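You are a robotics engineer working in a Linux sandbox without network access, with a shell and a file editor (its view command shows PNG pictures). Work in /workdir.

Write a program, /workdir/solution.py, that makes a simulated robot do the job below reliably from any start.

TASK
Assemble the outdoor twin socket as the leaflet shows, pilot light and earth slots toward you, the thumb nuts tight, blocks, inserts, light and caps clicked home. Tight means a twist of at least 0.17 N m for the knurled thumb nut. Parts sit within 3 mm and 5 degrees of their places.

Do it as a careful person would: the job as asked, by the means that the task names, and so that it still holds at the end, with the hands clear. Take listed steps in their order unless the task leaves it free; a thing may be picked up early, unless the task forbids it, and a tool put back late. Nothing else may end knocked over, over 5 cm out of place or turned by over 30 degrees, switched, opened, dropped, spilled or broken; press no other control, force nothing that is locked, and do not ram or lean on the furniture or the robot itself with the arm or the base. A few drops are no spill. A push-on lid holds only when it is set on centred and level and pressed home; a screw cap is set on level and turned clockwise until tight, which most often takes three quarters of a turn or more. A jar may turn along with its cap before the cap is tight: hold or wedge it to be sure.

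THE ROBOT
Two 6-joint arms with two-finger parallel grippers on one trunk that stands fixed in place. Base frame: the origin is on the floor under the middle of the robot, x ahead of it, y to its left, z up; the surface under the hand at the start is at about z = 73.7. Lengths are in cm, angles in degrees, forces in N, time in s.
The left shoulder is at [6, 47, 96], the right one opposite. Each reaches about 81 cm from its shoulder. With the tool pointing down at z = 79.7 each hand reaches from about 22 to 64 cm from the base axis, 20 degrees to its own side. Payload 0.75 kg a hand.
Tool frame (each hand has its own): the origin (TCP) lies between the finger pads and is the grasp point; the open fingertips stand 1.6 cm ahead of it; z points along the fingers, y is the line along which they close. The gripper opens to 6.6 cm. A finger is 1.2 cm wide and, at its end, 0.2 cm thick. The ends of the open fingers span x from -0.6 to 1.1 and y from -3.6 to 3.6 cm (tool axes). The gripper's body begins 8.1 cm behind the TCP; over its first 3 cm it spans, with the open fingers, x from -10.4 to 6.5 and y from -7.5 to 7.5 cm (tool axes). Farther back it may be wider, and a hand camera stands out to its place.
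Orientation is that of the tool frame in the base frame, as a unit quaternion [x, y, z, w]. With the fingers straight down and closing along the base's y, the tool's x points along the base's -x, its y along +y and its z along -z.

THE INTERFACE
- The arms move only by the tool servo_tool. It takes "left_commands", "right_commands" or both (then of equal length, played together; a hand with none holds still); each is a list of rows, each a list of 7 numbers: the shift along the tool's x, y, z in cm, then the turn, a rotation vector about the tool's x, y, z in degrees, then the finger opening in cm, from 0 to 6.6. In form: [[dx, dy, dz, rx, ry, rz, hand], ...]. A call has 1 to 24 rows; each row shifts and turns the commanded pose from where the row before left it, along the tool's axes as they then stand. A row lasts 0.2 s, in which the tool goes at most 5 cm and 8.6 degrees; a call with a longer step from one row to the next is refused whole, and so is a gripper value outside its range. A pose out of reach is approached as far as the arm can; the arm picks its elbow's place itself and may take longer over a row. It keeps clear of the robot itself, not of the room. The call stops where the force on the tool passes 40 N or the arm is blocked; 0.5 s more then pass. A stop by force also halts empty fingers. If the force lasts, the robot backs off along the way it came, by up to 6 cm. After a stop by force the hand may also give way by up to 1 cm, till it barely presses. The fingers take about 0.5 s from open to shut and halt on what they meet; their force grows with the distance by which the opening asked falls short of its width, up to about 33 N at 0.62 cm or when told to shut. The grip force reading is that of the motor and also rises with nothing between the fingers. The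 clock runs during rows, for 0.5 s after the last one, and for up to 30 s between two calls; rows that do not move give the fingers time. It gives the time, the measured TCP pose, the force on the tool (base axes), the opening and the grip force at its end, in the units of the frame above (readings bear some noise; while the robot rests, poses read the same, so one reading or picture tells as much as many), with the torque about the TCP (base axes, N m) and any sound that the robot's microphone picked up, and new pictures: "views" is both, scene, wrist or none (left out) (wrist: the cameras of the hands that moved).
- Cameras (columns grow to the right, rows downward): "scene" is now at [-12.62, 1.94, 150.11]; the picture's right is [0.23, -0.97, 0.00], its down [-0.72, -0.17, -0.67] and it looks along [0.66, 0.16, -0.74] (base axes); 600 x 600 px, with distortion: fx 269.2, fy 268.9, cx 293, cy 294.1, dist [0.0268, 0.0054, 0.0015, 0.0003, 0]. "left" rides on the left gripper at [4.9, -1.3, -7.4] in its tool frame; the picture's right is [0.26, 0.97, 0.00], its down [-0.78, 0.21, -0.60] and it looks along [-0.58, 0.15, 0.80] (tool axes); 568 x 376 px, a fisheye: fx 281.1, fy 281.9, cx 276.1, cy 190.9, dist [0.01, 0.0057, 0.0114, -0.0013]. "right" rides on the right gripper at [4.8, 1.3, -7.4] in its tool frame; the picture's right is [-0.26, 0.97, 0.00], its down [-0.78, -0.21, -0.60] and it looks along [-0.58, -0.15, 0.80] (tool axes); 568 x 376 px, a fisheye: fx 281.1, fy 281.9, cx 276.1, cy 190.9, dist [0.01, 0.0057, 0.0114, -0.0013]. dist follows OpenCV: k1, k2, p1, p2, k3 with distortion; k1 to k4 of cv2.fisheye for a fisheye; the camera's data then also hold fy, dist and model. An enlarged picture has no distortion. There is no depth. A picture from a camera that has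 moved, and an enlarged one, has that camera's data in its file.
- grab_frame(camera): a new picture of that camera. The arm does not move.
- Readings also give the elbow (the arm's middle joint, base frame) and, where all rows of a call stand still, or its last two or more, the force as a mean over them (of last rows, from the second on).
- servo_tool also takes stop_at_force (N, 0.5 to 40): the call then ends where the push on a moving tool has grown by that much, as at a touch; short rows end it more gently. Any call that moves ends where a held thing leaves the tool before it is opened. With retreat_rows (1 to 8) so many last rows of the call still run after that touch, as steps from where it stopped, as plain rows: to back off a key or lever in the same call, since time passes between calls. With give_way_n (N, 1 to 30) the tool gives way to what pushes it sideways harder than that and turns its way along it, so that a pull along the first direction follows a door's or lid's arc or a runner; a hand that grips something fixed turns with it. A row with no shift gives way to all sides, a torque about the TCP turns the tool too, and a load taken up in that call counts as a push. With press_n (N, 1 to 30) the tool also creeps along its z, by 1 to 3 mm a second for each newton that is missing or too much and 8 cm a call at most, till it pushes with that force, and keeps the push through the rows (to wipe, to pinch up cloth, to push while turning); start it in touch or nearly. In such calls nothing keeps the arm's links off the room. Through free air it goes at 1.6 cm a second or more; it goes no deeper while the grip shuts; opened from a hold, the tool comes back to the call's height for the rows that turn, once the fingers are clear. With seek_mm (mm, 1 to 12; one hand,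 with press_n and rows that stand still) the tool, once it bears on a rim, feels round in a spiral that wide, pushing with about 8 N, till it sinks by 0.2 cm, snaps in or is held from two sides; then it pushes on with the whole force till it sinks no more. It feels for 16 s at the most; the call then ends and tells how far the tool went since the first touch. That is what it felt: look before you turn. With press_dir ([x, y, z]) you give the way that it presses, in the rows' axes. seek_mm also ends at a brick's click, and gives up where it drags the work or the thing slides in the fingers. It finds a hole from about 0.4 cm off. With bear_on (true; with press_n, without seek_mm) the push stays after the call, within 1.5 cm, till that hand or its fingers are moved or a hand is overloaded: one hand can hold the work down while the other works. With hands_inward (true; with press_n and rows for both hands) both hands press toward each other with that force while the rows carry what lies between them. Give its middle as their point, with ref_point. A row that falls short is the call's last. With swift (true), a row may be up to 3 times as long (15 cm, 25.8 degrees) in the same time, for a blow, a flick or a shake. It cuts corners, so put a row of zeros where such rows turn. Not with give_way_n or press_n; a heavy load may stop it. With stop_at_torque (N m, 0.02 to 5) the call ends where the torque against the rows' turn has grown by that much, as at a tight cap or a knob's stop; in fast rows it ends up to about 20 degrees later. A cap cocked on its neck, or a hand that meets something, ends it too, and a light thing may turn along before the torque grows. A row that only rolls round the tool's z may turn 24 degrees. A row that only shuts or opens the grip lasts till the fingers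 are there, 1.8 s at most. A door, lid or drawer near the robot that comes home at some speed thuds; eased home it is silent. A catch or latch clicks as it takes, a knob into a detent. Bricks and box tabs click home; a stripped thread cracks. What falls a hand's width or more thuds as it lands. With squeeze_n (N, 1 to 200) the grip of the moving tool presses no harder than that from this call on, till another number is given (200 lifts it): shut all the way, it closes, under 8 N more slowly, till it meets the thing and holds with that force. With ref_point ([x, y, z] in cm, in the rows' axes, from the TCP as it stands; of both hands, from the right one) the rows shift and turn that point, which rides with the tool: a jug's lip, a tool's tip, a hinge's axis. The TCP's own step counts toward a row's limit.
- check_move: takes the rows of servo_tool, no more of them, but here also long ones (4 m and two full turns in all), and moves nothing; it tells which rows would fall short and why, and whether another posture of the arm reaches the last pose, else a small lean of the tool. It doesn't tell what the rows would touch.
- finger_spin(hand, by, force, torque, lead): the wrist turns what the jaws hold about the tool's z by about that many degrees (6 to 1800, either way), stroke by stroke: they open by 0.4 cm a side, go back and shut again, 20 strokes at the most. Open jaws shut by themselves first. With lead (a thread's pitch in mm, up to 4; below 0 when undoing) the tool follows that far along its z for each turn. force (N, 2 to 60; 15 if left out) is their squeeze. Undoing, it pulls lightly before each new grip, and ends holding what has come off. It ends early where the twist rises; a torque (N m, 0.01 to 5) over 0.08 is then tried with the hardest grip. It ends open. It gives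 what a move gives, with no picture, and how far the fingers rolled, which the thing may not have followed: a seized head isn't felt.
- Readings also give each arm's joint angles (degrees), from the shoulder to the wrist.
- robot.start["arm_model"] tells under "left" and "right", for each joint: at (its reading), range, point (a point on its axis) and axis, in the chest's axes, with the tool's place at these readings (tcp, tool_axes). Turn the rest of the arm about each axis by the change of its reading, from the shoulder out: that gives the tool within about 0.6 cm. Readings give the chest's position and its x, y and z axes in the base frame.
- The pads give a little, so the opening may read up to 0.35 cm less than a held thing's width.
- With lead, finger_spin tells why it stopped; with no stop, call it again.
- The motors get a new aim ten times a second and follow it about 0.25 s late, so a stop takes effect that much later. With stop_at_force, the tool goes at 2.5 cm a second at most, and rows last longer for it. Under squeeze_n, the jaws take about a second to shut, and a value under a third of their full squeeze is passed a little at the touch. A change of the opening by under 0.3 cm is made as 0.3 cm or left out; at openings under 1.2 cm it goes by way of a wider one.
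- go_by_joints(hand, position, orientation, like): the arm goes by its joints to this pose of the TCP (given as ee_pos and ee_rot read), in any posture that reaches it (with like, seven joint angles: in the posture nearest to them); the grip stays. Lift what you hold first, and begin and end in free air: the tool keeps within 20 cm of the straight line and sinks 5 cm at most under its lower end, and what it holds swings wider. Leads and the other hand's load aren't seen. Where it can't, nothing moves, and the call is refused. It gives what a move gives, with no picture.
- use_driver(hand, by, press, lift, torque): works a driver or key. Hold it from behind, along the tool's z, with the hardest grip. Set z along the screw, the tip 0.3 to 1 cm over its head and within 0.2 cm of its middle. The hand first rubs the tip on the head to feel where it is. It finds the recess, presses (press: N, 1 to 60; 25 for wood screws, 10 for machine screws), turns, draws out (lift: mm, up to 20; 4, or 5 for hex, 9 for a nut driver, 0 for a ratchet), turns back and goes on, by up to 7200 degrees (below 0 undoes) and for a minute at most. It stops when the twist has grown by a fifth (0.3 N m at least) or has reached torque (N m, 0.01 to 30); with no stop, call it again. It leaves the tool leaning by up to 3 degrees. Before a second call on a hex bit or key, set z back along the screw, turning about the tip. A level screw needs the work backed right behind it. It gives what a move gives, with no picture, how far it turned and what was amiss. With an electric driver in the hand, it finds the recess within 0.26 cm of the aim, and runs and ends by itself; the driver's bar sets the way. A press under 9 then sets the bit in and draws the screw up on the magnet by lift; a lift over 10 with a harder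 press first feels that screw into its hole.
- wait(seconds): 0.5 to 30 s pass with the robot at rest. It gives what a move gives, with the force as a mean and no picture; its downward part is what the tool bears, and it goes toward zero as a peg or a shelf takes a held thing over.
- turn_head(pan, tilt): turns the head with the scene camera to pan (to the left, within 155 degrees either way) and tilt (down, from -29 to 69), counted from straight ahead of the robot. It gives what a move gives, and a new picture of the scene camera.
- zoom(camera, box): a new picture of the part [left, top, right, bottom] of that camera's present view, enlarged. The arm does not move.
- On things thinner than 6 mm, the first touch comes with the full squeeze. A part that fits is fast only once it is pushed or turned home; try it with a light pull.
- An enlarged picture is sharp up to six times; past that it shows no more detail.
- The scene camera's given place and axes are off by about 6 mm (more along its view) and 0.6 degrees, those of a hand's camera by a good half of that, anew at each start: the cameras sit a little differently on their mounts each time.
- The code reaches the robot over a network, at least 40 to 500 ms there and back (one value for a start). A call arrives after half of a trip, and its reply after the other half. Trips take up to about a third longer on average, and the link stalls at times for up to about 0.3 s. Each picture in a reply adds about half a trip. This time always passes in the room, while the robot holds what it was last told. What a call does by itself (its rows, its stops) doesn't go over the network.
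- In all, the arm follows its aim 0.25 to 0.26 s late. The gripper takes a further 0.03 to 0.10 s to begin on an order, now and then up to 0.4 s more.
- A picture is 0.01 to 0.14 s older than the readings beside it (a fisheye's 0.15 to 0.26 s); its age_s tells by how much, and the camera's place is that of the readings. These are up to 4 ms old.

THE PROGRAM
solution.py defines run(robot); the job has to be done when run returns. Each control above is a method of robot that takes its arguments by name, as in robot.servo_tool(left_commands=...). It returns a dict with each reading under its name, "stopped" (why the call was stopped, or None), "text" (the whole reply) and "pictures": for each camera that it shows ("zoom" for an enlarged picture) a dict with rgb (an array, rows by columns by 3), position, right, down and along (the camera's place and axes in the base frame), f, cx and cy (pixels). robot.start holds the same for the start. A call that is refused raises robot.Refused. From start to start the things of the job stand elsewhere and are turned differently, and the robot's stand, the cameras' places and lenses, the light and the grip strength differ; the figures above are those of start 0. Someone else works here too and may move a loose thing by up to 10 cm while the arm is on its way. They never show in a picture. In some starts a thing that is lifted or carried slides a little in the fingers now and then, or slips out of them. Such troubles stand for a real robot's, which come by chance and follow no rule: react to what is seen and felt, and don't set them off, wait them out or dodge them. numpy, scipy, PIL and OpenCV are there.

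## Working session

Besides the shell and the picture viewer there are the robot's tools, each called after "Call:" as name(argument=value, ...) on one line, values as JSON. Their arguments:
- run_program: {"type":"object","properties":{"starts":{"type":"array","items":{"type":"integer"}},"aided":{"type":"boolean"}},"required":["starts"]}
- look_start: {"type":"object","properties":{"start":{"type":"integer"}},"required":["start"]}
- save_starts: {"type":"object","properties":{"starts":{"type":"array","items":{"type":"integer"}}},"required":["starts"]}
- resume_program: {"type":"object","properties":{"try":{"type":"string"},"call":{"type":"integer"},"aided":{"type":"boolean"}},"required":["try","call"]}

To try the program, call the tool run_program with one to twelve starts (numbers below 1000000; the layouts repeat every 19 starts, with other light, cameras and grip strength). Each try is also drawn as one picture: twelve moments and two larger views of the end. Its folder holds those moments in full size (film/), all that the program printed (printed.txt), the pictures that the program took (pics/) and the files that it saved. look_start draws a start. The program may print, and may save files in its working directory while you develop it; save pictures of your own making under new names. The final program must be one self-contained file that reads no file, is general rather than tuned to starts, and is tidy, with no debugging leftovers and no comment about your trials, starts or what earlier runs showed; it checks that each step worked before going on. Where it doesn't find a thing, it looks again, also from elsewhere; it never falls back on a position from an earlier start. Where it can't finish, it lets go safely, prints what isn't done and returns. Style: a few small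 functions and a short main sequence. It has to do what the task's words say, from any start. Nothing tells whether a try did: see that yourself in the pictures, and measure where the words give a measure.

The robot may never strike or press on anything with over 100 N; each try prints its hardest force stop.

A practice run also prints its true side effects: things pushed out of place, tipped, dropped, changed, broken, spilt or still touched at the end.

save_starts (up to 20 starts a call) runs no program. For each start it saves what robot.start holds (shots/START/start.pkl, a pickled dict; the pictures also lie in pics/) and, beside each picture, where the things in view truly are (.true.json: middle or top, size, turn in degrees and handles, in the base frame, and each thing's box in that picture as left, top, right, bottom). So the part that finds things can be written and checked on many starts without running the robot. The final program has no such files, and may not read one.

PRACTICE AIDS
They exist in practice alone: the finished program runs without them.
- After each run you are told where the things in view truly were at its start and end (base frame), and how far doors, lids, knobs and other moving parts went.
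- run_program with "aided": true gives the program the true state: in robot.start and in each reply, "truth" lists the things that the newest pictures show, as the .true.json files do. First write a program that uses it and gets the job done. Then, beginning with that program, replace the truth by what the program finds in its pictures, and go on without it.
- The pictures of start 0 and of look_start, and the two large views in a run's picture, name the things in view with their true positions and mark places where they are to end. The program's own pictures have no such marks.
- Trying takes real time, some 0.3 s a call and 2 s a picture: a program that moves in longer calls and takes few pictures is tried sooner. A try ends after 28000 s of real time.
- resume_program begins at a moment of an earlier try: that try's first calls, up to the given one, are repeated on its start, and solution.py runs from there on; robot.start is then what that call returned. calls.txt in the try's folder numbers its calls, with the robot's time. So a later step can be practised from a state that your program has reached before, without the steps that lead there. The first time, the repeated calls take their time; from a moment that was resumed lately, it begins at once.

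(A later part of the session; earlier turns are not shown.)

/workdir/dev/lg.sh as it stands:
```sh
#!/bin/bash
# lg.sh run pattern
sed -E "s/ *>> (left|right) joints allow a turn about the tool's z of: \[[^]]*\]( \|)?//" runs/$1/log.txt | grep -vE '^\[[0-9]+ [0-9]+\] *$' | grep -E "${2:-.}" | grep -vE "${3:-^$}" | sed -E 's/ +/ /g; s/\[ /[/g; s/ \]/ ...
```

```bash
cd /workdir; cat src/d_models.py
```

```text
# ---------------------------------------------------------------- the kit, in the frame of the box

BOX_TOP, STUD_TOP, FLOOR, RAILS, TABLE = 5.8, 7.53, .41, 1.2, -1.
PLATE, BOSS_TOP, FLANGE, COLLAR, DECK = .8, 1.98, 2.46, 1.14, 7.1
STUDS = [(a * 4.1, b * 7.6) for a, b in ((-1, 1), (1, -1), (1, 1), (-1, -1))]
SEATS = {'blue': 0., 'red': 4.4, 'green': -4.4}
BOSSES, LIGHT_HOLE, STAND = [(0, -3), (0, 3)], (-3.6, 0), (-6, -29)
MAT = np.array([(-19.3, -35.8), (13.2, 35.8)])
TIP = np.array([.32, 0, 1.6])
DOWN, HEADINGS = turn(Y, 180), turn(Z, np.arange(0, 360, 15))


def box_shape():
    s = Shape(.45)
    s.brick((-5, 5), (-8.5, 8.5), (0, FLOOR))
    for a in SIGNS:
        s.brick((a * 5, a * 4.69), (-8.5, 8.5), (FLOOR, BOX_TOP))
        s.brick((-1.24, 1.24), (a * 8.5, a * 8.19), (FLOOR, 3.))
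        for b in SIGNS:
            s.brick((a * 1.24, a * 4.69), (b * 8.5, b * 8.19), (FLOOR, BOX_TOP))
            s.brick((a * 3.19, a * 4.69), (b * 6.69, b * 8.19), (FLOOR, BOX_TOP))
    s.fuse()
    s.edges = s.edges[s.edges[:, 2] > np.where(abs(s.edges[:, 0]) < 1.3, 2.9, BOX_TOP - .01)]
    for stud in STUDS:
        s.drum(.235, BOX_TOP, STUD_TOP, stud)
    for y in SEATS.values():
        s.loop(rect(1.155, 1.66, 1.12, (0, y)))
        s.loop(rect(.745, 1.24, FLOOR + .02, (0, y)))
        s.circle(.79, FLOOR + .02, (2.295, y))
        for a in SIGNS:
            s.brick((a * 1.155, a * .95), (y - 1.66, y + 1.66), (FLOOR, 1.12), False)
            s.brick((-1.155, 1.155), (y + a * 1.66, y + a * 1.45), (FLOOR, 1.12), False)
    return s


def jig_shape():
    """The mat with the box's stops, the rails and the light's stand."""
    s = Shape(.7)
    s.brick(*MAT.T, (TABLE, 0), False)
    s.loop(rect(*np.ptp(MAT, axis=0) / 2, 0, MAT.mean(0)))
    s.brick(STAND[0] + 1.5 * np.array(SIGNS), STAND[1] + 1.5 * np.array(SIGNS), (0, 1.2))
    for a in SIGNS:
        s.brick((-16.45, 11.5), (24 + a * 5.3, 24 + a * 6.3), (0, 1.12))
        s.brick((-2.5, 2.5), (a * 8.6, a * 9.8), (0, 1.13))
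        for b in SIGNS:
            s.brick((a * 5.08, a * 6.3), (b * 5.4, b * 8.2), (0, 1.13))
    return s


def back_shape():
    """The corner behind the rails, which the hands keep out of."""
    s = Shape(1)
    s.brick((15.5, 45), (13, 60), (TABLE, 10), False)
    return s


def body_shape():
    """The plate that carries the arms, in the base frame, with the margin that the robot keeps from it."""
    s = Shape(1)
    s.brick((-10, 18.2), (-62, 62), (80, 84.7), False)
    return s


def leaflet_shape():
    s = Shape(1)
    s.hull(rect(8, 22.3, 0, (7.4, 0)), rect(.5, 22.3, 26.5, (15, 0)))
    return s


def block_shape():
    s = Shape(.15)
    s.brick((-.8, .8), (-1.3, 1.3), (.1, 2.37))
    s.hull(rect(.7, 1.2), rect(.8, 1.3, .1))
    s.loop(rect(.8, 1.3, 2.04))
    for y in (-.835, 0, .835):
        s.circle(.35, 2.4, (0, y))
        s.circle(.28, 2.4, (0, y))
        for a, radius in itertools.product(SIGNS, (.177, .254)):
            s.circle(radius, 0, pose=shift(a * .8, y, 1.3) @ turn(Y, 90))
    return s


def grommet_shape():
    s = Shape(.15)
    for a in SIGNS:
        s.brick((a * .185, a * .55), (-1.6, 1.6), (0, 3.08))
    s.brick((-.185, .185), (-1.2, 1.2), (.3, 3.08))
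    s.fuse()
    return s


def gasket_shape():
    s = Shape(.35)
    for a in SIGNS:
        s.brick((a * 4.99, a * 4.3), (-6.7, 6.7), (0, .5))
        s.brick((-3.2, 3.2), (a * 8.48, a * 7.8), (0, .5))
        for b in SIGNS:
            s.brick((a * 4.99, a * 3.2), (b * 8.48, b * 6.7), (0, .5))
    s.fuse()
    for stud in STUDS:
        s.circle(.293, .5, stud)
    return s


def panel_shape():
    s, rims = Shape(.3), [rect(5, 8.49), rect(5, 8.49, PLATE - .16), rect(4.84, 8.33, PLATE)]
    s.hull(*rims)
    for rim in rims:
        s.loop(rim)
    for stud in STUDS:
        s.circle(.3, PLATE, stud)
    for x, y in BOSSES:
        s.drum(2.4, PLATE, BOSS_TOP - .12, (x, y), rims=[0])
        s.circle(2.38, BOSS_TOP, (x, y))
        s.loop(rect(1.39, 1.71, BOSS_TOP, (x, y)))
        for a in SIGNS:
            s.line((-1.39, y + a * 1.6, BOSS_TOP - .12), (1.39, y + a * 1.6, BOSS_TOP - .12))
    for radius in (1.045, .82, .606):
        s.circle(radius, PLATE + .02, LIGHT_HOLE)
    return s


def nut_shape():
    s = Shape(.13)
    s.drum(1.06, .4, 1.28)
    s.drum(.6, 0, .4)
    s.circle(.28, 1.3)
    s.circle(.28, 0)
    return s


def insert_shape():
    s = Shape(.2)
    s.drum(2.3, FLANGE, 3.38)
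    s.brick((-1.4, 1.4), (-1.6, 1.6), (.16, FLANGE))
    s.hull(rect(1.24, 1.44), rect(1.4, 1.6, .16))
    s.step = .1
    s.loop(rect(.375, .105, 3.38, (-.57, 0)))
    for a in SIGNS:
        s.loop(carry(shift(.57, a * .7, 3.38) @ turn(Z, -30 * a), rect(.385, .105)))
        for y in (-.86, 0, .86):
            s.circle(.22, 0, pose=shift(a * 1.4, y, .82) @ turn(Y, 90))
    return s


def light_shape():
    s = Shape(.1)
    s.drum(.495, .12, COLLAR)
    s.drum(.8, COLLAR, 1.6)
    s.drum(.735, 1.6, 2.2)
    s.hull(ring(.395), ring(.495, .12))
    s.hull(ring(.735, 2.2), ring(.54, 2.45), ring(.1, 2.58))
    return s


def cap_shape():
    s = Shape(.3)
    s.drum(2.83, 0, 2.45)
    s.hull(ring(2.83, 2.45), ring(2.745, 2.55))
    for radius, z in ((2.745, 2.55), (2.83, 1.53), (2.83, 2.19)):
        s.circle(radius, z)
    return s


def finger_section(opening, depth):
    """Corners of both fingers, this far behind their ends."""
    xs, ys = (.82 + .198 * depth, -.175 - .356 * depth), (.098 * depth, .17 + .443 * min(depth, 5.8))
    return np.array([[(xs[i], a * (opening / 2 + ys[k]), TIP[2] - depth) for i, k in ((0, 0), (1, 0), (1, 1), (0, 1))]
                     for a in SIGNS])


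@functools.cache
def fingers_shape(opening):
    s = Shape(.15)
    for a, end, middle, root in zip(SIGNS, *(finger_section(opening, depth) for depth in (0, 4.9, 7.5))):
        s.hull(end, middle)
        s.hull(middle, root)
        s.brick((-2.6, 3.), (a * (opening / 2 + .55), a * (opening / 2 + 2.75)), (-5.8, -4.5), False)
        s.loop(end)
        for k in range(3):
            s.line(end[k - 1], middle[k - 1])
    return s


@functools.cache
def hand_points(side, opening):
    """Points on the fingers, and on the hand's rail, camera, bracket and wrist."""
    sections = np.concatenate([finger_section(opening, depth) for depth in (0, .5, 1, 1.6, 2.3, 3, 3.8, 4.6, 5.4, 6.2, 7)])
    fingers = np.concatenate([sections, (sections[:, :2] + sections[:, :1:-1]) / 2, sections[:, 2:].mean(1, keepdims=True)], 1)
    bulges = [(2.65, a * (opening / 2 + y), -5.3) for a in SIGNS for y in (.6, 2.7)]
    camera = turn(Z, -15 if side == 'left' else 15) @ shift(5.05, 0, -7.4) @ turn(Y, -37)
    body = [*((a * (2.8 - .14 * abs(y)), y, -7.7) for a in (-1, 0, 1) for y in np.linspace(-7.5, 7.5, 11)),
            *carry(camera, [*rect(.75, .75, -.3), *rect(.75, .75, -1.8)]),
            *((x, y, z) for x, z in ((-6.3, -11.5), (-8.1, -10.6), (-9.9, -9.8), (-11, -12.3)) for y in (-2.3, -.8, .8, 2.3)),
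            *ring(3.4, -13, n=8), *ring(3.6, -17, n=8), *ring(4.5, -22, n=8)]
    return np.r_[fingers.reshape(-1, 3), bulges], np.array(body)


class Kind:
    """A sort of part: how it looks, how it can lie and where it can be pinched.

    A pinch is a frame whose y is the closing line, with the part's width along it."""

    def __init__(self, name, shape, colour, rests, pinches, folds, swing=180, painted_above=-1, stands=True, field=0):
        self.name, self.shape, self.colour = name, shape, colour
        self.twins = turn(Z, np.arange(folds) * 360 / folds)
        self.points = np.r_[np.vstack(shape.corners), shape.edges[::3, :3]]
        self.painted = self.points[self.points[:, 2] > painted_above]
        self.middle = (self.points.min(0) + self.points.max(0)) / 2
        self.radius, self.height = norm(self.points - self.middle, axis=1).max(), self.points[:, 2].max()
        self.lookalikes = shift(self.middle) @ [turn(axis, a) for axis in (X, Z) for a in (90, 180, 270)] @ shift(-self.middle)
        self.field = field or self.radius + 3      # the radius that a close-up of it takes in
        self.attitudes = np.concatenate([turn(Z, np.arange(0, 360 / (1 if tilt % 180 else folds), 15)) @ turn(axis, tilt)
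                                         for axis, tilt in [(Y, 0)] + rests])
        lying = [turn(*rest) @ twin for rest in rests[:1] for twin in self.twins[::max(folds // 4, 1)]]
        self.stops = np.concatenate([HEADINGS[::2] @ way for way in [np.eye(4)] * stands + lying])
        tilts = np.arange(-swing, swing + 1, 6 if len(pinches) > 9 else 3)
        tips = twist([[*(.25 * np.sin(np.radians(tilt)) ** 4 * Z - TIP), 0, 0, 0] for tilt in tilts])
        swings = (turn(Y, tilts)[:, None] @ turn(Z, [0, 180]) @ DOWN @ tips[:, None]).reshape(-1, 4, 4)
        self.grasps = np.concatenate([frame @ swings for frame, _ in pinches])
        self.widths = np.repeat([width for _, width in pinches], len(swings))


def across(z, *widths, centre=(0, 0)):
    """Pinches at height z, evenly spread round the part's axis."""
    return [(shift(*centre, z) @ turn(Z, 180 * k / len(widths)), width) for k, width in enumerate(widths)]


BOX, JIG, LEAFLET, BACK, BODY = box_shape(), jig_shape(), leaflet_shape(), back_shape(), body_shape()
BOX_ON_JIG = Shape(JIG.step).add(BOX).add(JIG)
ANY_FACE = [(Y, 90), (X, 90), (Y, 180)]
# A colour is a hue, its tolerance, the least and the greatest saturation, and the share of the part that has it.
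BLOCKS = {name: Kind(f'{name} block', block_shape(), (hue, 18, .35, 1, .65), ANY_FACE, across(1.35, 2.6, 1.6), 2)
          for name, hue in (('red', 350), ('blue', 197), ('green', 154))}
GROMMET = Kind('grommet', grommet_shape(), (0, 360, 0, .3, .7), ANY_FACE, across(2., 3.2, 1.1), 2)
GASKET = Kind('gasket', gasket_shape(), (15, 15, .4, 1, .001), [],
              [(shift(x, y, -.05) @ turn(Z, 90 * (abs(x) > 4)), .7) for a in SIGNS for x, y in ((a * 4.65, 0), (0, a * 8.15))], 2, 42)
PANEL = Kind('panel', panel_shape(), (236, 14, .4, 1, .4), [],
             across(1.15, 2.7) + [pinch for boss in BOSSES for pinch in across(1.25, *[4.9] * 8, centre=boss)[2:6]], 1, 27)
NUT = Kind('nut', nut_shape(), (43, 21, .35, 1, .6), [(Y, 90), (Y, 180)], across(.65, *[2.2] * 12), 24, field=7)
INSERT = Kind('insert', insert_shape(), (0, 360, 0, .45, .7), [(Y, 68), (Y, -68), (X, 73), (X, -73), (Y, 180)],
              across(2.72, *[4.6] * 12), 1)
LIGHT = Kind('light', light_shape(), (0, 16, .45, 1, .5), [(Y, 90)], across(1.65, *[1.55] * 12), 24,
             painted_above=1.59, stands=False)
CAP = Kind('cap', cap_shape(), (0, 360, 0, .3, .7), [(Y, 90), (Y, 180)], across(1.3, *[5.7] * 12), 24)

# A step puts a part at its goal; the part first meets its seat when it is `entry` above that.
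Step = collections.namedtuple('Step', 'kind goal entry clicks')
STEPS = [*(Step(BLOCKS[colour], shift(0, y, FLOOR), .71, True) for colour, y in SEATS.items()),
         *(Step(GROMMET, shift(0, a * 8.345, 2.7) @ turn(Z, 90), 3.1, False) for a in SIGNS),
         Step(GASKET, shift(0, 0, BOX_TOP), STUD_TOP - BOX_TOP, False),
         Step(PANEL, shift(0, 0, DECK - PLATE), STUD_TOP - DECK + PLATE, False),
         *(Step(NUT, shift(*stud, DECK), .52, False) for stud in STUDS),
         *(Step(INSERT, shift(*boss, DECK - PLATE + BOSS_TOP - FLANGE), FLANGE, True) for boss in BOSSES),
         Step(LIGHT, shift(*LIGHT_HOLE, DECK - COLLAR), COLLAR, True),
         *(Step(CAP, shift(*boss, DECK + .04), 2.15, True) for boss in BOSSES)]
```

```bash
cd /workdir; cat dev/hooks.py dev/e14.py; dev/lg.sh 024_start102 . | awk -F'[][ ]' '$2>=690 && $2<=760' | cut -c1-170
```

```text
# ================================================================ development only
import pickle, time, copy, traceback
np.set_printoptions(precision=2, suppress=True, linewidth=220)
class Counted:
    def __init__(s, robot): s.r, s.n, s.t, s.start, s.Refused = robot, 0, 0., robot.start, robot.Refused
    def __getattr__(s, name):
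        def call(**k):
            s.n += 1
            r = getattr(s.r, name)(**k); s.t = r.get('time', s.t)
            if r.get('truth'): DEV['truth'] = r['truth']['things'] if isinstance(r['truth'], dict) else r['truth']
            extra = [l for l in r['text'].split('\n') if l.strip() and not l.strip().startswith(('time', 'left_', 'right_', 'chest', 'head pan', 'left joints', 'right joints', 'stops so far'))]
            if extra and name not in ('zoom', 'turn_head'): log('  >>', ' | '.join(extra)[:300])
            return r
        return call
DEV = dict(robot=None, snaps=0, file=None)
def log(*a):
    r = DEV['robot']
    if DEV['file'] is None: DEV['file'] = open('log.txt', 'w') if r else __import__('sys').stdout
    print('[%d %.0f]' % (r.n, r.t) if r else '', *['%.2f' % x if isinstance(x, float) else x for x in a], file=DEV['file'], flush=True)
def tlog(name):
    tr = DEV.get('truth') or []
    for t in tr:
        if 'panel' in t['name']: DEV['panel'] = t
    p = DEV.get('panel')
    if not p: return ''
    P = shift(*p['centre'][:2], p['foot_top_z'][0] + .6) @ turn(Z, p['yaw'] % 180 - 90)
    rel = [(carry(inv(P), [t['centre']])[0].round(2), t['yaw'], t['tilt']) for t in tr if name in t['name']]
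    return 'T %s P %s %s %s' % (' '.join('%s %s %s' % r for r in rel if r[0][2] > -2), p['centre'], p['yaw'], p['tilt'])
def snap(name, view, items, *text):
    DEV['snaps'] += 1; n = '%03d_%s' % (DEV['snaps'], name); log('   #' + n, *text); os.makedirs('snaps', exist_ok=True)
    im = (255 * (view.rgb[..., ::-1] / 255.) ** .7).astype('u1').copy()
    for k, (s, p) in enumerate(items):
        for u in view.project(carry(p, view.visible(s, p)[0])):
            cv2.circle(im, tuple(int(x) for x in u * 16), 13, [(0, 255, 0), (255, 0, 255), (0, 255, 255)][k % 3], -1, cv2.LINE_AA, 4)
    cv2.imwrite('snaps/%s.jpg' % n, im, [cv2.IMWRITE_JPEG_QUALITY, 88])
    with open('snaps/%s.pkl' % n, 'wb') as f:
        Saver(f).dump(dict(jpg=cv2.imencode('.jpg', view.rgb[..., ::-1], [cv2.IMWRITE_JPEG_QUALITY, 97, cv2.IMWRITE_JPEG_SAMPLING_FACTOR, cv2.IMWRITE_JPEG_SAMPLING_FACTOR_444])[1], f=view.f, cx=view.centre[0] + .5, cy=view.centre[1] + .5, pose=view.pose, covers=view.covers, items=items, explained=np.packbits(view.explained)))
def _named():
    kinds = [*BLOCKS.values(), GROMMET, GASKET, PANEL, NUT, INSERT, LIGHT, CAP]
    return {**{k.name: k for k in kinds}, **{k.name + '.shape': k.shape for k in kinds}, 'robot': DEV['robot'],
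            **{k: globals()[k] for k in 'BODY BOX JIG BACK LEAFLET Shape Arm Bench Part View Fit Hold'.split()}}
class Saver(pickle.Pickler):
    def persistent_id(s, o):
        if not hasattr(s, 'ids'): s.ids = {id(v): k for k, v in _named().items() if v is not None}
        return s.ids.get(id(o))
class Loader(pickle.Unpickler):
    def persistent_load(s, k): return _named()[k]
def checkpoint(bench, name):
    r = DEV['robot']; log('CHECKPOINT', name, 'cpu %.0f' % time.process_time()); os.makedirs('state', exist_ok=True)
    lens = {c: {**p, 'rgb': np.zeros(p['rgb'].shape[:2] + (0,))} for c, p in r.start['pictures'].items()}
    with open('state/%d.pkl' % r.n, 'wb') as f: Saver(f).dump((bench, lens, r.n, r.t))
def resumed(robot):
    """The state saved at the moment that this try resumes, if any."""
    DEV['robot'] = robot = Counted(robot)
    if robot.start['time'] < 1: return robot, None
    import glob
    best = None
    for fn in sorted(glob.glob('/workdir/runs/*/state/*.pkl'), reverse=True)[:600]:
        try: bench, lens, n, t = Loader(open(fn, 'rb')).load()
        except Exception: continue
        d = abs(t - robot.start['time']) / 30 + sum(norm(np.array(a.reply[a.side + '_joint angles']) - robot.start[a.side + '_joint angles']) for a in bench.arms)
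        if best is None or d < best[0]: best = d, fn, bench, lens, n
    robot.start = {**robot.start, 'pictures': best[3]}; robot.n = best[4]; log('RESUMED', best[:2])
    return robot, best[2]
def loadsnap(fn):
    d = Loader(open(fn, 'rb')).load(); d['rgb'] = cv2.imdecode(d['jpg'], 1)[..., ::-1].copy(); v = View(d, d['pose'], d['covers'])
    v.explained = np.unpackbits(d['explained']).reshape(v.explained.shape); return v, d['items']
def run(robot):
    robot, bench = resumed(robot)
    try:
        if bench is None: bench = Bench(robot); assert persist(bench, Bench.find_jig) and persist(bench, prepare); bench.step = 0
        while bench.step < STOP:
            checkpoint(bench, '%d %s' % (bench.step, STEPS[bench.step].kind.name))
            ok = persist(bench, carry_out, STEPS[bench.step]); log('STEP', bench.step, ok)
            if not ok: break
            bench.step += 1
        bench.use(None)
    except Exception: log(traceback.format_exc())
[690 1386] settle [0.18 -0.22 0.23] [0.01 -0.29 0.15 -0.17 -0.75 -0.31]
[691 1388] settle [0.08 -0.09 0.22] [0.01 -0.27 0.12 -0.07 -0.3 -0.01]
[692 1389] peck [0.1 0.16 -0.19] [-1.5 0.7 4.9]
[693 1389] #208_held 0.78 [0.04 0.01 -0.02 0.66 -1. -0.2] n 71 w 2.07 
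[693 1389] #209_box 0.69 115 [-0. -0.01 -0. -0.14 -0.14 0.44]
[693 1389] seen [0.14 -0.1 -0.17 -0.77 -0.72 -0.13] T [-3.97 7.57 0.8] -141.0 0 [4.17 -7.66 0.8] 49.0 0 [4.24 7.55 1.3] 140.0 0 P [50.2, 6.5, 83.2] -92.0 0
[695 1393] peck [0.08 0.1 -0.17] [-4.2 5.4 0.3]
[696 1393] #210_held 0.78 [0.01 -0.01 -0.02 0.26 -0.62 -0.08] n 71 w 2.07 
[696 1393] #211_box 0.67 116 [0.01 -0.02 0.03 -0.08 -0.16 0.24]
[696 1393] seen [0.12 -0.09 -0.18 -0.91 -0.58 -0.26] T [-3.97 7.57 0.8] -141.0 0 [4.17 -7.66 0.8] 49.0 0 [4.24 7.55 1.3] 140.0 0 P [50.2, 6.5, 83.2] -92.0 0
[698 1397] peck [0.1 0.1 -0.17] [-3.2 3.3 0.8]
[699 1397] #212_held 0.77 [-0.02 -0. 0.02 -0.25 -0.93 0.07] n 70 w 2.07 
[699 1397] #213_box 0.67 117 [0.05 -0.02 -0.01 -0.12 -0.12 0.29]
[699 1397] seen [0.14 -0.1 -0.17 -0.98 -0.88 -0.11] T [-4.07 7.56 0.8] -140.0 0 [4.17 -7.56 0.8] 49.0 0 [4.14 7.55 1.3] 139.0 0 P [50.3, 6.5, 83.2] -92.0 0
[701 1401] peck [0.16 0.07 -0.16] [-3.1 3.7 0.1]
[702 1401] #214_held 0.81 [-0. 0. -0. -0.31 -0.73 0.08] n 66 w 2.04 
[702 1401] #215_box 0.66 117 [0.06 -0.04 0.01 -0.11 -0.12 0.09]
[702 1401] seen [0.13 -0.11 -0.17 -1.14 -0.94 0.16] T [-4.07 7.66 0.8] -140.0 0 [4.17 -7.56 0.8] 49.0 0 [4.14 7.65 1.3] 139.0 0 P [50.3, 6.4, 83.2] -92.0 0
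[704 1403] #216_held 0.77 [-0. -0. -0.01 -0.32 -1.8 0.08] n 66 w 2.04 
[704 1403] #217_box 0.55 116 [-0.1 -0.16 0.41 0.15 -0.49 0.13]
[704 1403] settle [0.15 0.03 -0.75] [-0.91 -0.38 2.62 2.99 -2.74 -2.12]
[705 1405] settle [-0.13 -0.16 -0.25] [-0.16 -0.17 0.81 -0.09 -0.75 0.28]
[706 1406] settle [-0.22 -0.19 -0.05] [-0.17 -0.18 0.4 -0.3 -0.16 0.28]
[707 1407] settle [-0.18 -0.24 0.2] [-0.18 -0.02 -0.39 -0.3 0.47 -0.12]
[708 1408] settle [-0.19 -0.23 0.2] [-0.18 -0.06 -0.3 -0.3 0.44 -0.12]
[709 1410] peck [0.08 -0.23 0.71] [-7.9 3.6 4.4]
[710 1410] #218_held 0.78 [0.02 -0. -0.03 -0.5 -3.45 0.11] n 65 w 2.04 
[710 1410] #219_box 0.38 133 [0.22 0.09 0.24 0.19 -0.25 -0.64]
[710 1410] seen [-0.19 -0.14 0.73 -2.44 -3.29 -0.12] T [-4.11 7.7 1.7] -141.0 4 [4.1 -7.6 1.5] 48.0 4 [4.11 7.63 2.6] 136.0 4 P [50.0, 6.1, 83.8] -93.0 4
[712 1413] peck [0.14 -0.23 0.73] [-0.4 -1.3 9.8]
[713 1413] #220_held 0.78 [0. 0. -0.01 -0.18 0.28 0.03] n 65 w 2.04 
[713 1413] #221_box 0.37 132 [0.25 0.11 0.24 0.17 -0.23 -0.75]
[713 1413] seen [-0.19 -0.19 0.73 -2.41 -3.72 -0.38] T [-4.01 7.7 1.7] -142.0 4 [4.1 -7.6 1.4] 48.0 4 [4.11 7.63 2.6] 135.0 4 P [50.0, 6.1, 83.8] -93.0 4
[715 1417] peck [0.17 -0.24 0.73] [-0.9 -2.8 10.9]
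[716 1417] #222_held 0.75 [0. -0.01 -0.01 0.4 0.42 -0.07] n 65 w 2.04 
[716 1417] #223_box 0.38 131 [0.24 0.1 0.27 0.31 -0.17 -0.7]
[716 1417] seen [-0.2 -0.22 0.74 -2.42 -3.75 0.19] T [-4.01 7.7 1.7] -142.0 4 [4.1 -7.6 1.4] 48.0 4 [4.21 7.63 2.6] 135.0 4 P [50.0, 6.1, 83.8] -93.0 4
[718 1421] peck [0.17 -0.25 0.76] [-6.9 3.2 4.8]
[719 1421] #224_held 0.77 [0. -0.01 -0.01 0.55 0.21 -0.1] n 65 w 2.04 
[719 1421] #225_box 0.37 133 [0.27 0.1 0.27 0.22 -0.24 -0.66]
[719 1421] seen [-0.21 -0.23 0.76 -2.65 -3.63 0.09] T [-4.01 7.7 1.7] -142.0 4 [4.1 -7.6 1.4] 48.0 4 [4.21 7.63 2.6] 135.0 4 P [50.0, 6.1, 83.8] -93.0 4
[721 1423] #226_held 0.76 [0. -0. 0. 0.35 0.13 -0.06] n 65 w 2.04 
[721 1423] #227_box 0.37 129 [0.25 0.07 0.3 0.24 -0.29 -0.71]
[721 1423] settle [0.13 -0.26 0.06] [-1.74 -0.94 2.33 4.51 -2.25 -2.5]
[722 1425] settle [-0.05 -0.22 0.02] [-0.31 -0.28 0.54 0.32 -0.6 -0.2]
[723 1426] settle [-0.06 -0.21 0.02] [-0.13 -0.05 0.05 -0.19 -0.21 0.1]
[724 1428] peck [-0.04 -0.2 0.72] [-9.6 3.9 6.6]
[725 1428] #228_held 0.73 [-0.01 -0. -0.02 -0.24 -2.95 0.03] n 65 w 2.04 
[725 1428] #229_box 0.43 137 [0.25 0.16 0.09 0.16 -0.19 -0.53]
[725 1428] seen [-0.34 0.19 0.64 -2.01 -2.22 0.16] T [-4. 7.6 1.5] -141.0 4 [4.1 -7.6 1.5] 48.0 4 [4.11 7.63 2.6] 134.0 5 P [49.9, 6.2, 83.8] -93.0 4
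[727 1431] peck [-0.04 -0.38 0.66] [-12. 3.7 6.6]
[728 1431] #230_held 0.78 [0. -0. 0.01 0.57 -0.28 -0.07] n 66 w 2.04 
[728 1431] #231_box 0.39 139 [0.13 0. 0.02 -0.02 -0.27 -0.5]
[728 1431] seen [-0.38 -0.07 0.64 -3.2 -3.29 -0.3] T [-4. 7.6 1.6] -142.0 4 [4.11 -7.7 1.4] 48.0 4 [4.21 7.53 2.5] 134.0 4 P [50.0, 6.2, 83.8] -93.0 4
[730 1435] peck [0.02 -0.39 0.63] [-13.3 4.1 8.3]
[731 1435] #232_held 0.80 [-0. 0. 0.02 0.57 1.23 -0.06] n 67 w 2.04 
[731 1435] #233_box 0.39 134 [0.15 -0.01 0.1 0.13 -0.17 -0.48]
[731 1435] seen [-0.38 -0.12 0.61 -3.01 -3.38 -0.21] T [-4.01 7.7 1.6] -142.0 4 [4.1 -7.6 1.4] 48.0 4 [4.11 7.63 2.5] 134.0 4 P [50.1, 6.1, 83.8] -93.0 4
[733 1439] peck [0.09 -0.37 0.63] [-8.9 0. 7.4]
[734 1439] #234_held 0.79 [0.02 0. -0. 0.33 1.56 -0.04] n 68 w 2.04 
[734 1439] #235_box 0.39 131 [0.15 -0.04 0.18 0.3 -0.18 -0.64]
[734 1439] seen [-0.36 -0.16 0.63 -2.78 -3.34 -0.29] T [-4.01 7.7 1.6] -142.0 4 [4.1 -7.6 1.3] 48.0 4 [4.21 7.53 2.4] 134.0 4 P [50.1, 6.1, 83.9] -93.0 4
[736 1441] #236_held 0.74 [0. 0. 0.01 0.04 0.57 -0.] n 68 w 2.04 
[736 1441] #237_box 0.39 133 [0.18 -0.05 0.17 -0.05 -0.2 -0.52]
[736 1441] settle [0.07 -0.4 -0.07] [-1.78 -1.01 2.71 4.19 -2.54 -2.33]
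[737 1443] settle [0.02 -0.45 -0.06] [-0.53 0.54 -0.87 0.51 -0.05 -0.13]
[738 1444] settle [0.01 -0.43 -0.09] [-0.37 0.6 -0.99 0.1 0.05 0.07]
[739 1446] settle [-0.15 -0.37 -0.1] [-0.34 -0.14 0.48 -0.1 -0.59 0.07]
[740 1447] settle [-0.15 -0.37 -0.1] [-0.34 -0.12 0.41 -0.09 -0.53 0.07]
[741 1448] settle [-0.13 -0.38 -0.1] [-0.34 0.01 0.15 -0.09 -0.4 -0.03]
[742 1449] settle [-0.13 -0.37 -0.11] [-0.29 0.02 0.16 -0.21 -0.39 -0.03]
[743 1451] peck [-0.1 -0.33 0.6] [-10. -0.6 4.2]
[744 1451] #238_held 0.73 [0.01 -0.01 -0.03 0.04 -3.53 -0.03] n 68 w 2.04 
[744 1451] #239_box 0.44 134 [0.17 0. 0.08 0.18 -0.17 -0.46]
[744 1451] seen [-0.34 0.18 0.54 -2.83 -2.67 0.23] T [-4.1 7.6 1.5] -141.0 4 [4.1 -7.6 1.3] 48.0 4 [4.01 7.62 2.4] 133.0 4 P [50.1, 6.2, 83.9] -93.0 4
[746 1454] peck [-0.11 -0.24 0.54] [-9.2 -3.4 2.3]
[747 1454] #240_held 0.79 [0.01 0. 0. 0.11 1.23 -0.] n 68 w 2.04 
[747 1454] #241_box 0.44 131 [0.05 0.01 0.11 0.15 -0.14 -0.3]
[747 1454] seen [-0.28 0.13 0.45 -2.48 -2.61 0.08] T [-4.1 7.6 1.5] -141.0 3 [4.1 -7.6 1.3] 48.0 3 [4.11 7.63 2.3] 133.0 3 P [50.2, 6.2, 84.0] -93.0 3
[749 1458] peck [0.07 -0.1 0.44] [-4. -6.3 4.2]
[750 1458] #242_held 0.74 [0.01 0.01 0.03 0.3 2.6 -0.02] n 68 w 2.04 
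[750 1458] #243_box 0.57 117 [-0.09 -0.1 0.45 0.6 -0.23 -0.29]
[750 1458] seen [0.09 -0.09 -0.01 -1.88 -1.76 0.03] T [-4. 7.6 1.2] -141.0 2 [4.2 -7.59 1.] 48.0 2 [4.21 7.63 1.8] 133.0 2 P [50.3, 6.3, 84.2] -93.0 2
[752 1462] peck [0.03 0.03 0.09] [-6.4 -1.9 -3.6]
[753 1462] #244_held 0.74 [0.01 -0.01 -0.02 0.33 -0.48 -0.08] n 68 w 2.04 
[753 1462] #245_box 0.55 116 [-0.09 -0.01 0.16 0.3 -0.11 -0.15]
[753 1462] seen [0.09 -0.09 -0.06 -2.18 -1.75 0.24] T [-4. 7.6 1.3] -141.0 2 [4.1 -7.6 1.1] 48.0 2 [4.11 7.63 2.] 133.0 2 P [50.3, 6.3, 84.2] -93.0 2
[754 1464] first stroke 10 [0.19 0.03 0.38 -0.99 -0.22 0.2] [-2.2 -5.9 -3.1] [-0.19 -0.27 0.06]
[755 1465] limp [4.18 7.86 8.05] [0.5 -6.6 -6.9] [-0.14 0.06 0.01]
[758 1469] #246_box 0.00 0 [0. 0. 0. 0. 0. 0.]
[758 1469] #247_inspect nut 0.46 15 0.04 [0.16 0.09 0.54 0.05 -0.06 0.2]
[758 1469] SETBACK it is not in its seat 
```

```bash
cd /workdir; for r in runs/02[1234]_*; do n=${r#runs/}; echo "== $n"; dev/lg.sh $n 'seen .* T |first stroke|SETBACK it is not (in its seat|on its)' | sed -E 's/ T .*//; s/^\[[0-9]+ [0-9]+\] //' | awk '/seen/{gsub(/[][]/,""); printf "(%.2f %.2f) ", sqrt($2*$2+$3*$3), $4; next} {print substr($0,1,46)}' | cut -c1-330; done
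```

```text
--
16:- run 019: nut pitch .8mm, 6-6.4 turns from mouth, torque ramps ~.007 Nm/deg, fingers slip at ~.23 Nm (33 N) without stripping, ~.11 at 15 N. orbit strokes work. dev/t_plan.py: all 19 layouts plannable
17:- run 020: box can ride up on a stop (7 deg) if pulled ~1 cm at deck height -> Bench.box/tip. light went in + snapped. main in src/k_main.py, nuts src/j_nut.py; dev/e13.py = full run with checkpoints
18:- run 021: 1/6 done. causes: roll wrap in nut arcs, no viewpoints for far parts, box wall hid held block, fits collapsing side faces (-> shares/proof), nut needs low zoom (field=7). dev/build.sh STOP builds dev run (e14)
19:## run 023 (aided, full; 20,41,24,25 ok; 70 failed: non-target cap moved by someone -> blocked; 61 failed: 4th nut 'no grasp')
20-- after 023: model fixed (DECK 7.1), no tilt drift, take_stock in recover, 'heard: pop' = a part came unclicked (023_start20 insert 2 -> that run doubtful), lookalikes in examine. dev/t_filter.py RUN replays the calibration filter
== 021_start19
(0.07 -0.15) first stroke 350 [-0.13 0.05 0.7 0.28 -0.06 20
SETBACK it is not on its stud
== 021_start40
(0.13 -0.19) first stroke 190 [0.01 0.06 0.43 -0.13 0.07 -1
(0.08 -0.11) first stroke 130 [-0.08 0.03 0.54 0.31 0.38 -1
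(0.08 -0.16) first stroke 80 [-0.01 0. 0.49 -0.18 -0.22 -69
(0.10 -0.17) first stroke 310 [-0.04 0.08 0.23 -0.08 -0.04 
== 021_start42
(0.12 -0.15) first stroke 290 [0.05 0.04 0.44 -0.51 -0.12 8
(0.06 -0.16) first stroke 40 [0.02 0.1 0.48 0.53 -0.21 -29.
== 021_start46
(0.09 -0.19) first stroke 110 [-0.1 0.1 0.51 0.36 0.45 -99.
SETBACK it is not in its seat
(0.12 -0.16) first stroke 290 [-0.13 -0.02 0.5 -0.4 -0.15 -
(0.11 -0.13) first stroke 40 [0.04 0.15 0.57 0.57 -0.38 -29
== 021_start51
(0.07 -0.06) first stroke 220 [-0.14 0.03 0.55 0.58 -0.26 1
(0.05 -0.47) first stroke 40 [-0.07 0.13 0. 0.11 0.14 -29.7
== 021_start54
== 022_start22
== 022_start23
== 022_start27
== 022_start31
== 022_start32
== 022_start33
== 022_start35
== 022_start37
== 023_start20
(0.09 -0.16) first stroke 310 [-0.03 -0. 0.44 -0.41 0.09 60
(0.17 -0.35) (0.13 -0.04) first stroke 80 [-0.05 0.22 0.36 0.19 0.06 -69
(0.08 -0.20) first stroke 290 [0.03 0.02 0.42 0.37 -0.18 80
(0.03 -0.17) first stroke 140 [-0.01 -0.02 0.36 -0.24 0.24 
== 023_start24
(0.08 -0.14) first stroke 280 [0.04 -0.01 0.54 0.14 -0.17 -
(0.13 -0.02) first stroke 110 [0.01 0.02 0.63 -0.14 0.15 -9
(0.06 -0.16) first stroke 70 [-0.07 -0.01 0.51 0.23 0.05 -5
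(0.04 -0.26) first stroke 310 [-0.13 -0.08 0.44 0.14 -0.14 
== 023_start25
(0.19 -0.26) (0.15 -0.23) (0.07 -0.16) first stroke 200 [-0.01 -0.04 0.45 0.31 0.21 1
(0.11 -0.17) first stroke 140 [0.08 -0.1 0.44 0.27 0.11 -13
(0.13 -0.08) (0.13 -0.15) first stroke 130 [-0.02 -0.04 0.46 0.29 -0.2 -
(0.09 -0.20) first stroke 290 [-0.01 -0.08 0.4 -0.36 0.09 8
== 023_start41
(0.03 -0.10) first stroke 310 [-0.02 0.03 0.49 0.27 0.03 60
(0.05 -0.09) first stroke 100 [0.1 -0.14 0.54 -0.13 -0.05 -
(0.17 -0.23) (0.08 -0.08) first stroke 140 [-0.08 -0.02 0.65 -0.5 0.17 -
SETBACK it is not in its seat 
(0.04 -0.15) first stroke 140 [0.02 -0.07 0.48 0.16 -0.6 -1
(0.08 -0.17) first stroke 320 [-0.02 0.04 0.44 -0.05 -0.04 
== 023_start61
(0.05 -0.16) first stroke 310 [-0.05 0.04 0.46 0.12 0.2 60.
(0.10 -0.24) first stroke 80 [0.11 -0.06 0.42 0.11 -0.51 -6
(0.14 -0.25) (0.12 -0.13) first stroke 260 [-0.02 0.05 0.43 0.11 -0.52 1
== 023_start70
== 024_start102
(0.06 -0.21) first stroke 310 [-0.01 -0.05 0.2 -0.28 -0.04 
(0.16 -0.02) (0.16 -0.02) (0.13 -0.04) first stroke 100 [0.12 0.01 0.41 0.09 -0.12 -8
(0.17 -0.17) (0.15 -0.18) (0.17 -0.17) (0.17 -0.17) (0.24 0.73) (0.27 0.73) (0.30 0.74) (0.31 0.76) (0.39 0.64) (0.39 0.64) (0.40 0.61) (0.39 0.63) (0.38 0.54) (0.31 0.45) (0.13 -0.01) (0.13 -0.06) first stroke 10 [0.19 0.03 0.38 -0.99 -0.22 0.
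SETBACK it is not in its seat 
(0.01 -0.06) first stroke 110 [0.09 -0.07 0.42 0.05 0.44 -9
== 024_start103
(0.12 -0.16) first stroke 310 [-0.11 0.06 0.25 0.23 0.19 60
(0.09 0.07) (0.07 0.11) (0.01 0.10) (0.11 0.10) (0.09 0.08) (0.11 0.10) (0.05 0.10) (0.00 0.07) (0.04 0.09) (0.08 0.09) (0.06 0.07) (0.08 0.04) (0.05 0.05) (0.05 0.05) (0.05 0.03) (0.09 0.07) (0.18 0.08) (0.06 0.05) (0.18 0.09) (0.04 0.11) (0.09 0.11) (0.13 0.11) (0.03 0.08) (0.05 0.10) (0.10 0.05) (0.12 0.02) (0.09 0.03) (0.09 
(0.08 -0.28) first stroke 290 [-0.12 0.03 0.16 0.2 0.16 80.
(0.04 -0.18) first stroke 130 [-0.1 -0.14 0.29 0.14 0.16 -1
== 024_start61
(0.06 -0.20) first stroke 290 [-0.02 -0.06 0.25 -0.34 -0.11
(0.16 -0.00) (0.12 -0.02) first stroke 80 [-0.03 -0.03 0.51 0.06 -0.25 -
(0.07 -0.24) first stroke 280 [-0.09 0.01 0.24 0.01 0.07 90
(0.05 -0.17) first stroke 130 [0.02 -0.11 0.32 -0.13 -0.02 
== 024_start70
(0.02 -0.14) first stroke 290 [0.01 0.04 0.3 0.3 -0.11 80.0
(0.14 0.01) (0.09 -0.02) first stroke 100 [0.01 0.12 0.51 0.24 0.14 -89
(0.13 -0.22) first stroke 100 [0.11 -0.15 0.26 -0.18 -0.48 
(0.11 -0.05) first stroke 160 [-0.05 -0.03 0.43 -0.01 -0.15
== 024_start95
(0.06 -0.16) first stroke 280 [0.07 -0.04 0.25 0.11 0.1 90.
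(0.07 -0.04) first stroke 160 [-0.07 -0.02 0.41 -0.45 0.4 -
(0.18 -0.25) (0.22 -0.31) (0.13 -0.21) (0.09 -0.25) first stroke 290 [0.15 -0.07 0.2 -0.11 0.05 80
(0.10 -0.10) first stroke 290 [0.06 0.04 0.32 0.47 -0.04 80
== 024_start97
(0.17 -0.15) (0.11 -0.10) first stroke 200 [-0.01 -0.17 0.33 0.2 0.19 17
(0.08 -0.09) first stroke 110 [-0.1 0.05 0.42 -0.22 0.04 -9
(0.10 -0.08) first stroke 100 [-0.04 -0.06 0.31 -0.28 -0.37
(0.12 -0.09) first stroke 280 [0.06 -0.09 0.34 -0.25 0.1 90
```

```bash
cd /workdir; dev/lg.sh 024_start97 . 'settle' | awk '/CHECKPOINT 2 /{p=1} /CHECKPOINT 3 /{p=0} p' | cut -c1-170 | head -70
```

```text
[163 306] CHECKPOINT 2 green block cpu 65
[169 324] #051_examine green block tilt 0 [0.5 0.78 0.28 0.62 0.09 0.34]
[169 324] plan left cost 19.5 take 4.0 w 1.60 tilt 41 skew [-0. 0. -0.] [-56. 62. 54. -46. 38. -107.]
[175 342] #052_pick 0.73 223 [0.06 -0.06 -0.25 0.01 -0.02 0.53]
[178 348] gripped 1.52 of 1.60 force 33.40 off [-0. 0. 0.04 -0. -0.27 -0.]
[180 349] #053_held 0.73 [-0.04 0.04 0.18 1.54 4.26 0.43] n 179 w 1.52 
[180 349] place 0 2 15.48 [0. -4.4 0.41 0. 0. 0.] [-38. 72. 31. -39. 62. -105.]
[184 357] #054_held 0.73 [0.03 -0. -0.01 -0.06 1.86 -0.14] n 174 w 1.52 
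[184 357] #055_box 0.82 209 [0.02 0.02 -0.03 -0.04 0.03 0.01]
[186 361] peck [-0.17 0.15 -0.51] [-0.08 -0.49 -0.05] [3.3 -2.3 1.]
[187 361] #056_held 0.75 [-0.03 0. 0.04 -0.06 -0.13 -0.23] n 161 w 1.52 
[187 361] #057_box 0.79 171 [-0.03 -0. -0. -0.04 0.03 -0.01]
[187 361] seen [-0.16 0.15 -0.55 0.05 -0.31 0.1] -0.55
[189 365] push 6 [-0.14 -4.27 0.56] [3.4 -2.5 8.7] 1.52
[190 367] push 11 [-0.14 -4.26 0.55] [7.7 -6.9 13.2] 1.52
[191 368] >> left hand out of reach, approached as far as the arm can: row 2 (row 2: joint 2 at its end (1 is at the shoulder); short by 0.8 cm and 1.0 degrees)
[191 368] SETBACK out of reach 
[196 376] #058_held 0.74 [0.04 -0.02 -0.12 1.93 -0.65 0.02] n 183 w 1.52 
[201 383] put [-0.04 -0.08 -0.03]
[202 384] limp [-13.55 -17.08 1.06] [-2.3 2.2 2.1] [-0.11 -0.04 0.01]
[226 417] #059_examine green block tilt 0 [0.5 0.79 0.35 0.73 0.19 0.49]
[226 417] plan left cost 20.9 take 5.5 w 1.60 tilt 42 skew [-0. -0. -0.] [-56. 62. 54. -47. 38. -106.]
[232 436] #060_pick 0.70 223 [0.08 -0.1 -0.24 0.12 -0.17 0.55]
[236 443] gripped 1.52 of 1.60 force 32.70 off [-0.11 0. 0.16 0. -0.13 0.]
[238 445] #061_held 0.73 [0.01 0.02 -0.09 1.43 -1.02 0.21] n 186 w 1.52 
[238 445] place 0 2 15.41 [0. -4.4 0.41 0. 0. 0.] [-37. 70. 38. -47. 58. -97.]
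[242 452] #062_held 0.69 [0.02 -0. -0.02 0.15 -0.07 -0.05] n 190 w 1.52 
[242 452] SHOVED 0.44 0.82 [0.01 0.28 0.6 3.99 0.03 -0.08]
[242 452] SETBACK the box has tipped 
[247 461] #063_held 0.72 [-0.01 -0.01 0.01 0.12 0.07 0.27] n 192 w 1.52 
[249 465] put [0.13 -0.09 0.13]
[250 466] limp [-13.42 -17.25 0.97] [2.4 -4.9 -0.7] [0.03 0.01 -0.04]
[273 496] #064_examine green block tilt 90 [-0.13 0.03 -0.15 0.03 -0.16 0.03]
[275 500] #065_examine green block tilt 89 [-0.13 0.03 -0.15 0.03 -0.16 0.04]
[278 507] #066_examine green block tilt 90 [-0.13 0.03 -0.15 0.03 -0.16 0.04]
[280 511] found green block [-17.72 -21.13 1.15] tilt 0 score 0.35
[280 511] #067_peer [-13.46 -17.08 1.06]
[280 511] SETBACK it is not where it was 
[301 539] #068_examine green block tilt 0 [0.49 0.78 0.36 0.75 0.22 0.52]
[301 539] plan right cost 9.7 take 0.9 w 2.60 tilt 11 skew [-0. -0. 0.] [55. 25. 119. -20. 31. 80.]
[304 546] #069_pick 0.71 293 [-0.03 0.09 0.09 0.12 0.23 -0.22]
[307 551] gripped 2.52 of 2.60 force 33.20 off [-0.15 0. -0.08 -0. -0.08 0.]
[309 553] #070_held 0.80 [-0.01 -0.02 -0. 0.79 -0.38 -0.36] n 234 w 2.52 
[309 553] place 0 2 8.77 [0.01 -4.14 0.7 3.99 0.03 -0.08] [47. 61. 45. -7. 63. 58.]
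[312 560] #071_held 0.73 [-0.01 -0. 0.01 0.15 -0.33 0.02] n 234 w 2.52 
[312 560] #072_box 0.75 283 [-0.01 0.03 0.02 0.22 0.19 -0.05]
[314 564] peck [-0.06 -0.01 -0.38] [-0.1 0.36 -0.18] [0.4 0. 2.8]
[315 564] #073_held 0.70 [0.02 0.01 -0.02 -0.48 0.31 -0.23] n 208 w 2.52 
[315 564] #074_box 0.77 170 [-0.02 0.03 0.03 0.23 0.27 0.01]
[315 564] seen [-0.08 -0.04 -0.37 0.33 0.66 0.15] -0.35
[317 568] push 6 [0.04 -4.09 0.8] [-1.3 -1.3 11.4] 2.52
[318 570] push 11 [0.04 -4.08 0.77] [0. 0. 18.7] 2.52
[319 572] >> heard: snap
[319 572] push 16 [0.02 -4.09 0.67] [0.7 -0.3 21.7] 2.52
[320 573] eased [0.04 -4.13 0.69] [-0.2 0.6 9.4] [-0.01 0.07 0.05]
[321 574] limp [0.15 -4.22 2.17] [-3. -3.3 -1.1] [0. 0.01 0.02]
[324 578] #075_box 0.76 288 [-0.03 -0.11 -0. 0.13 0.16 0.01]
[324 578] #076_inspect green block 0.71 273 0.10 [0.02 0. -0.09 1.11 0.49 0.15]
[324 578] STEP 2 True
```

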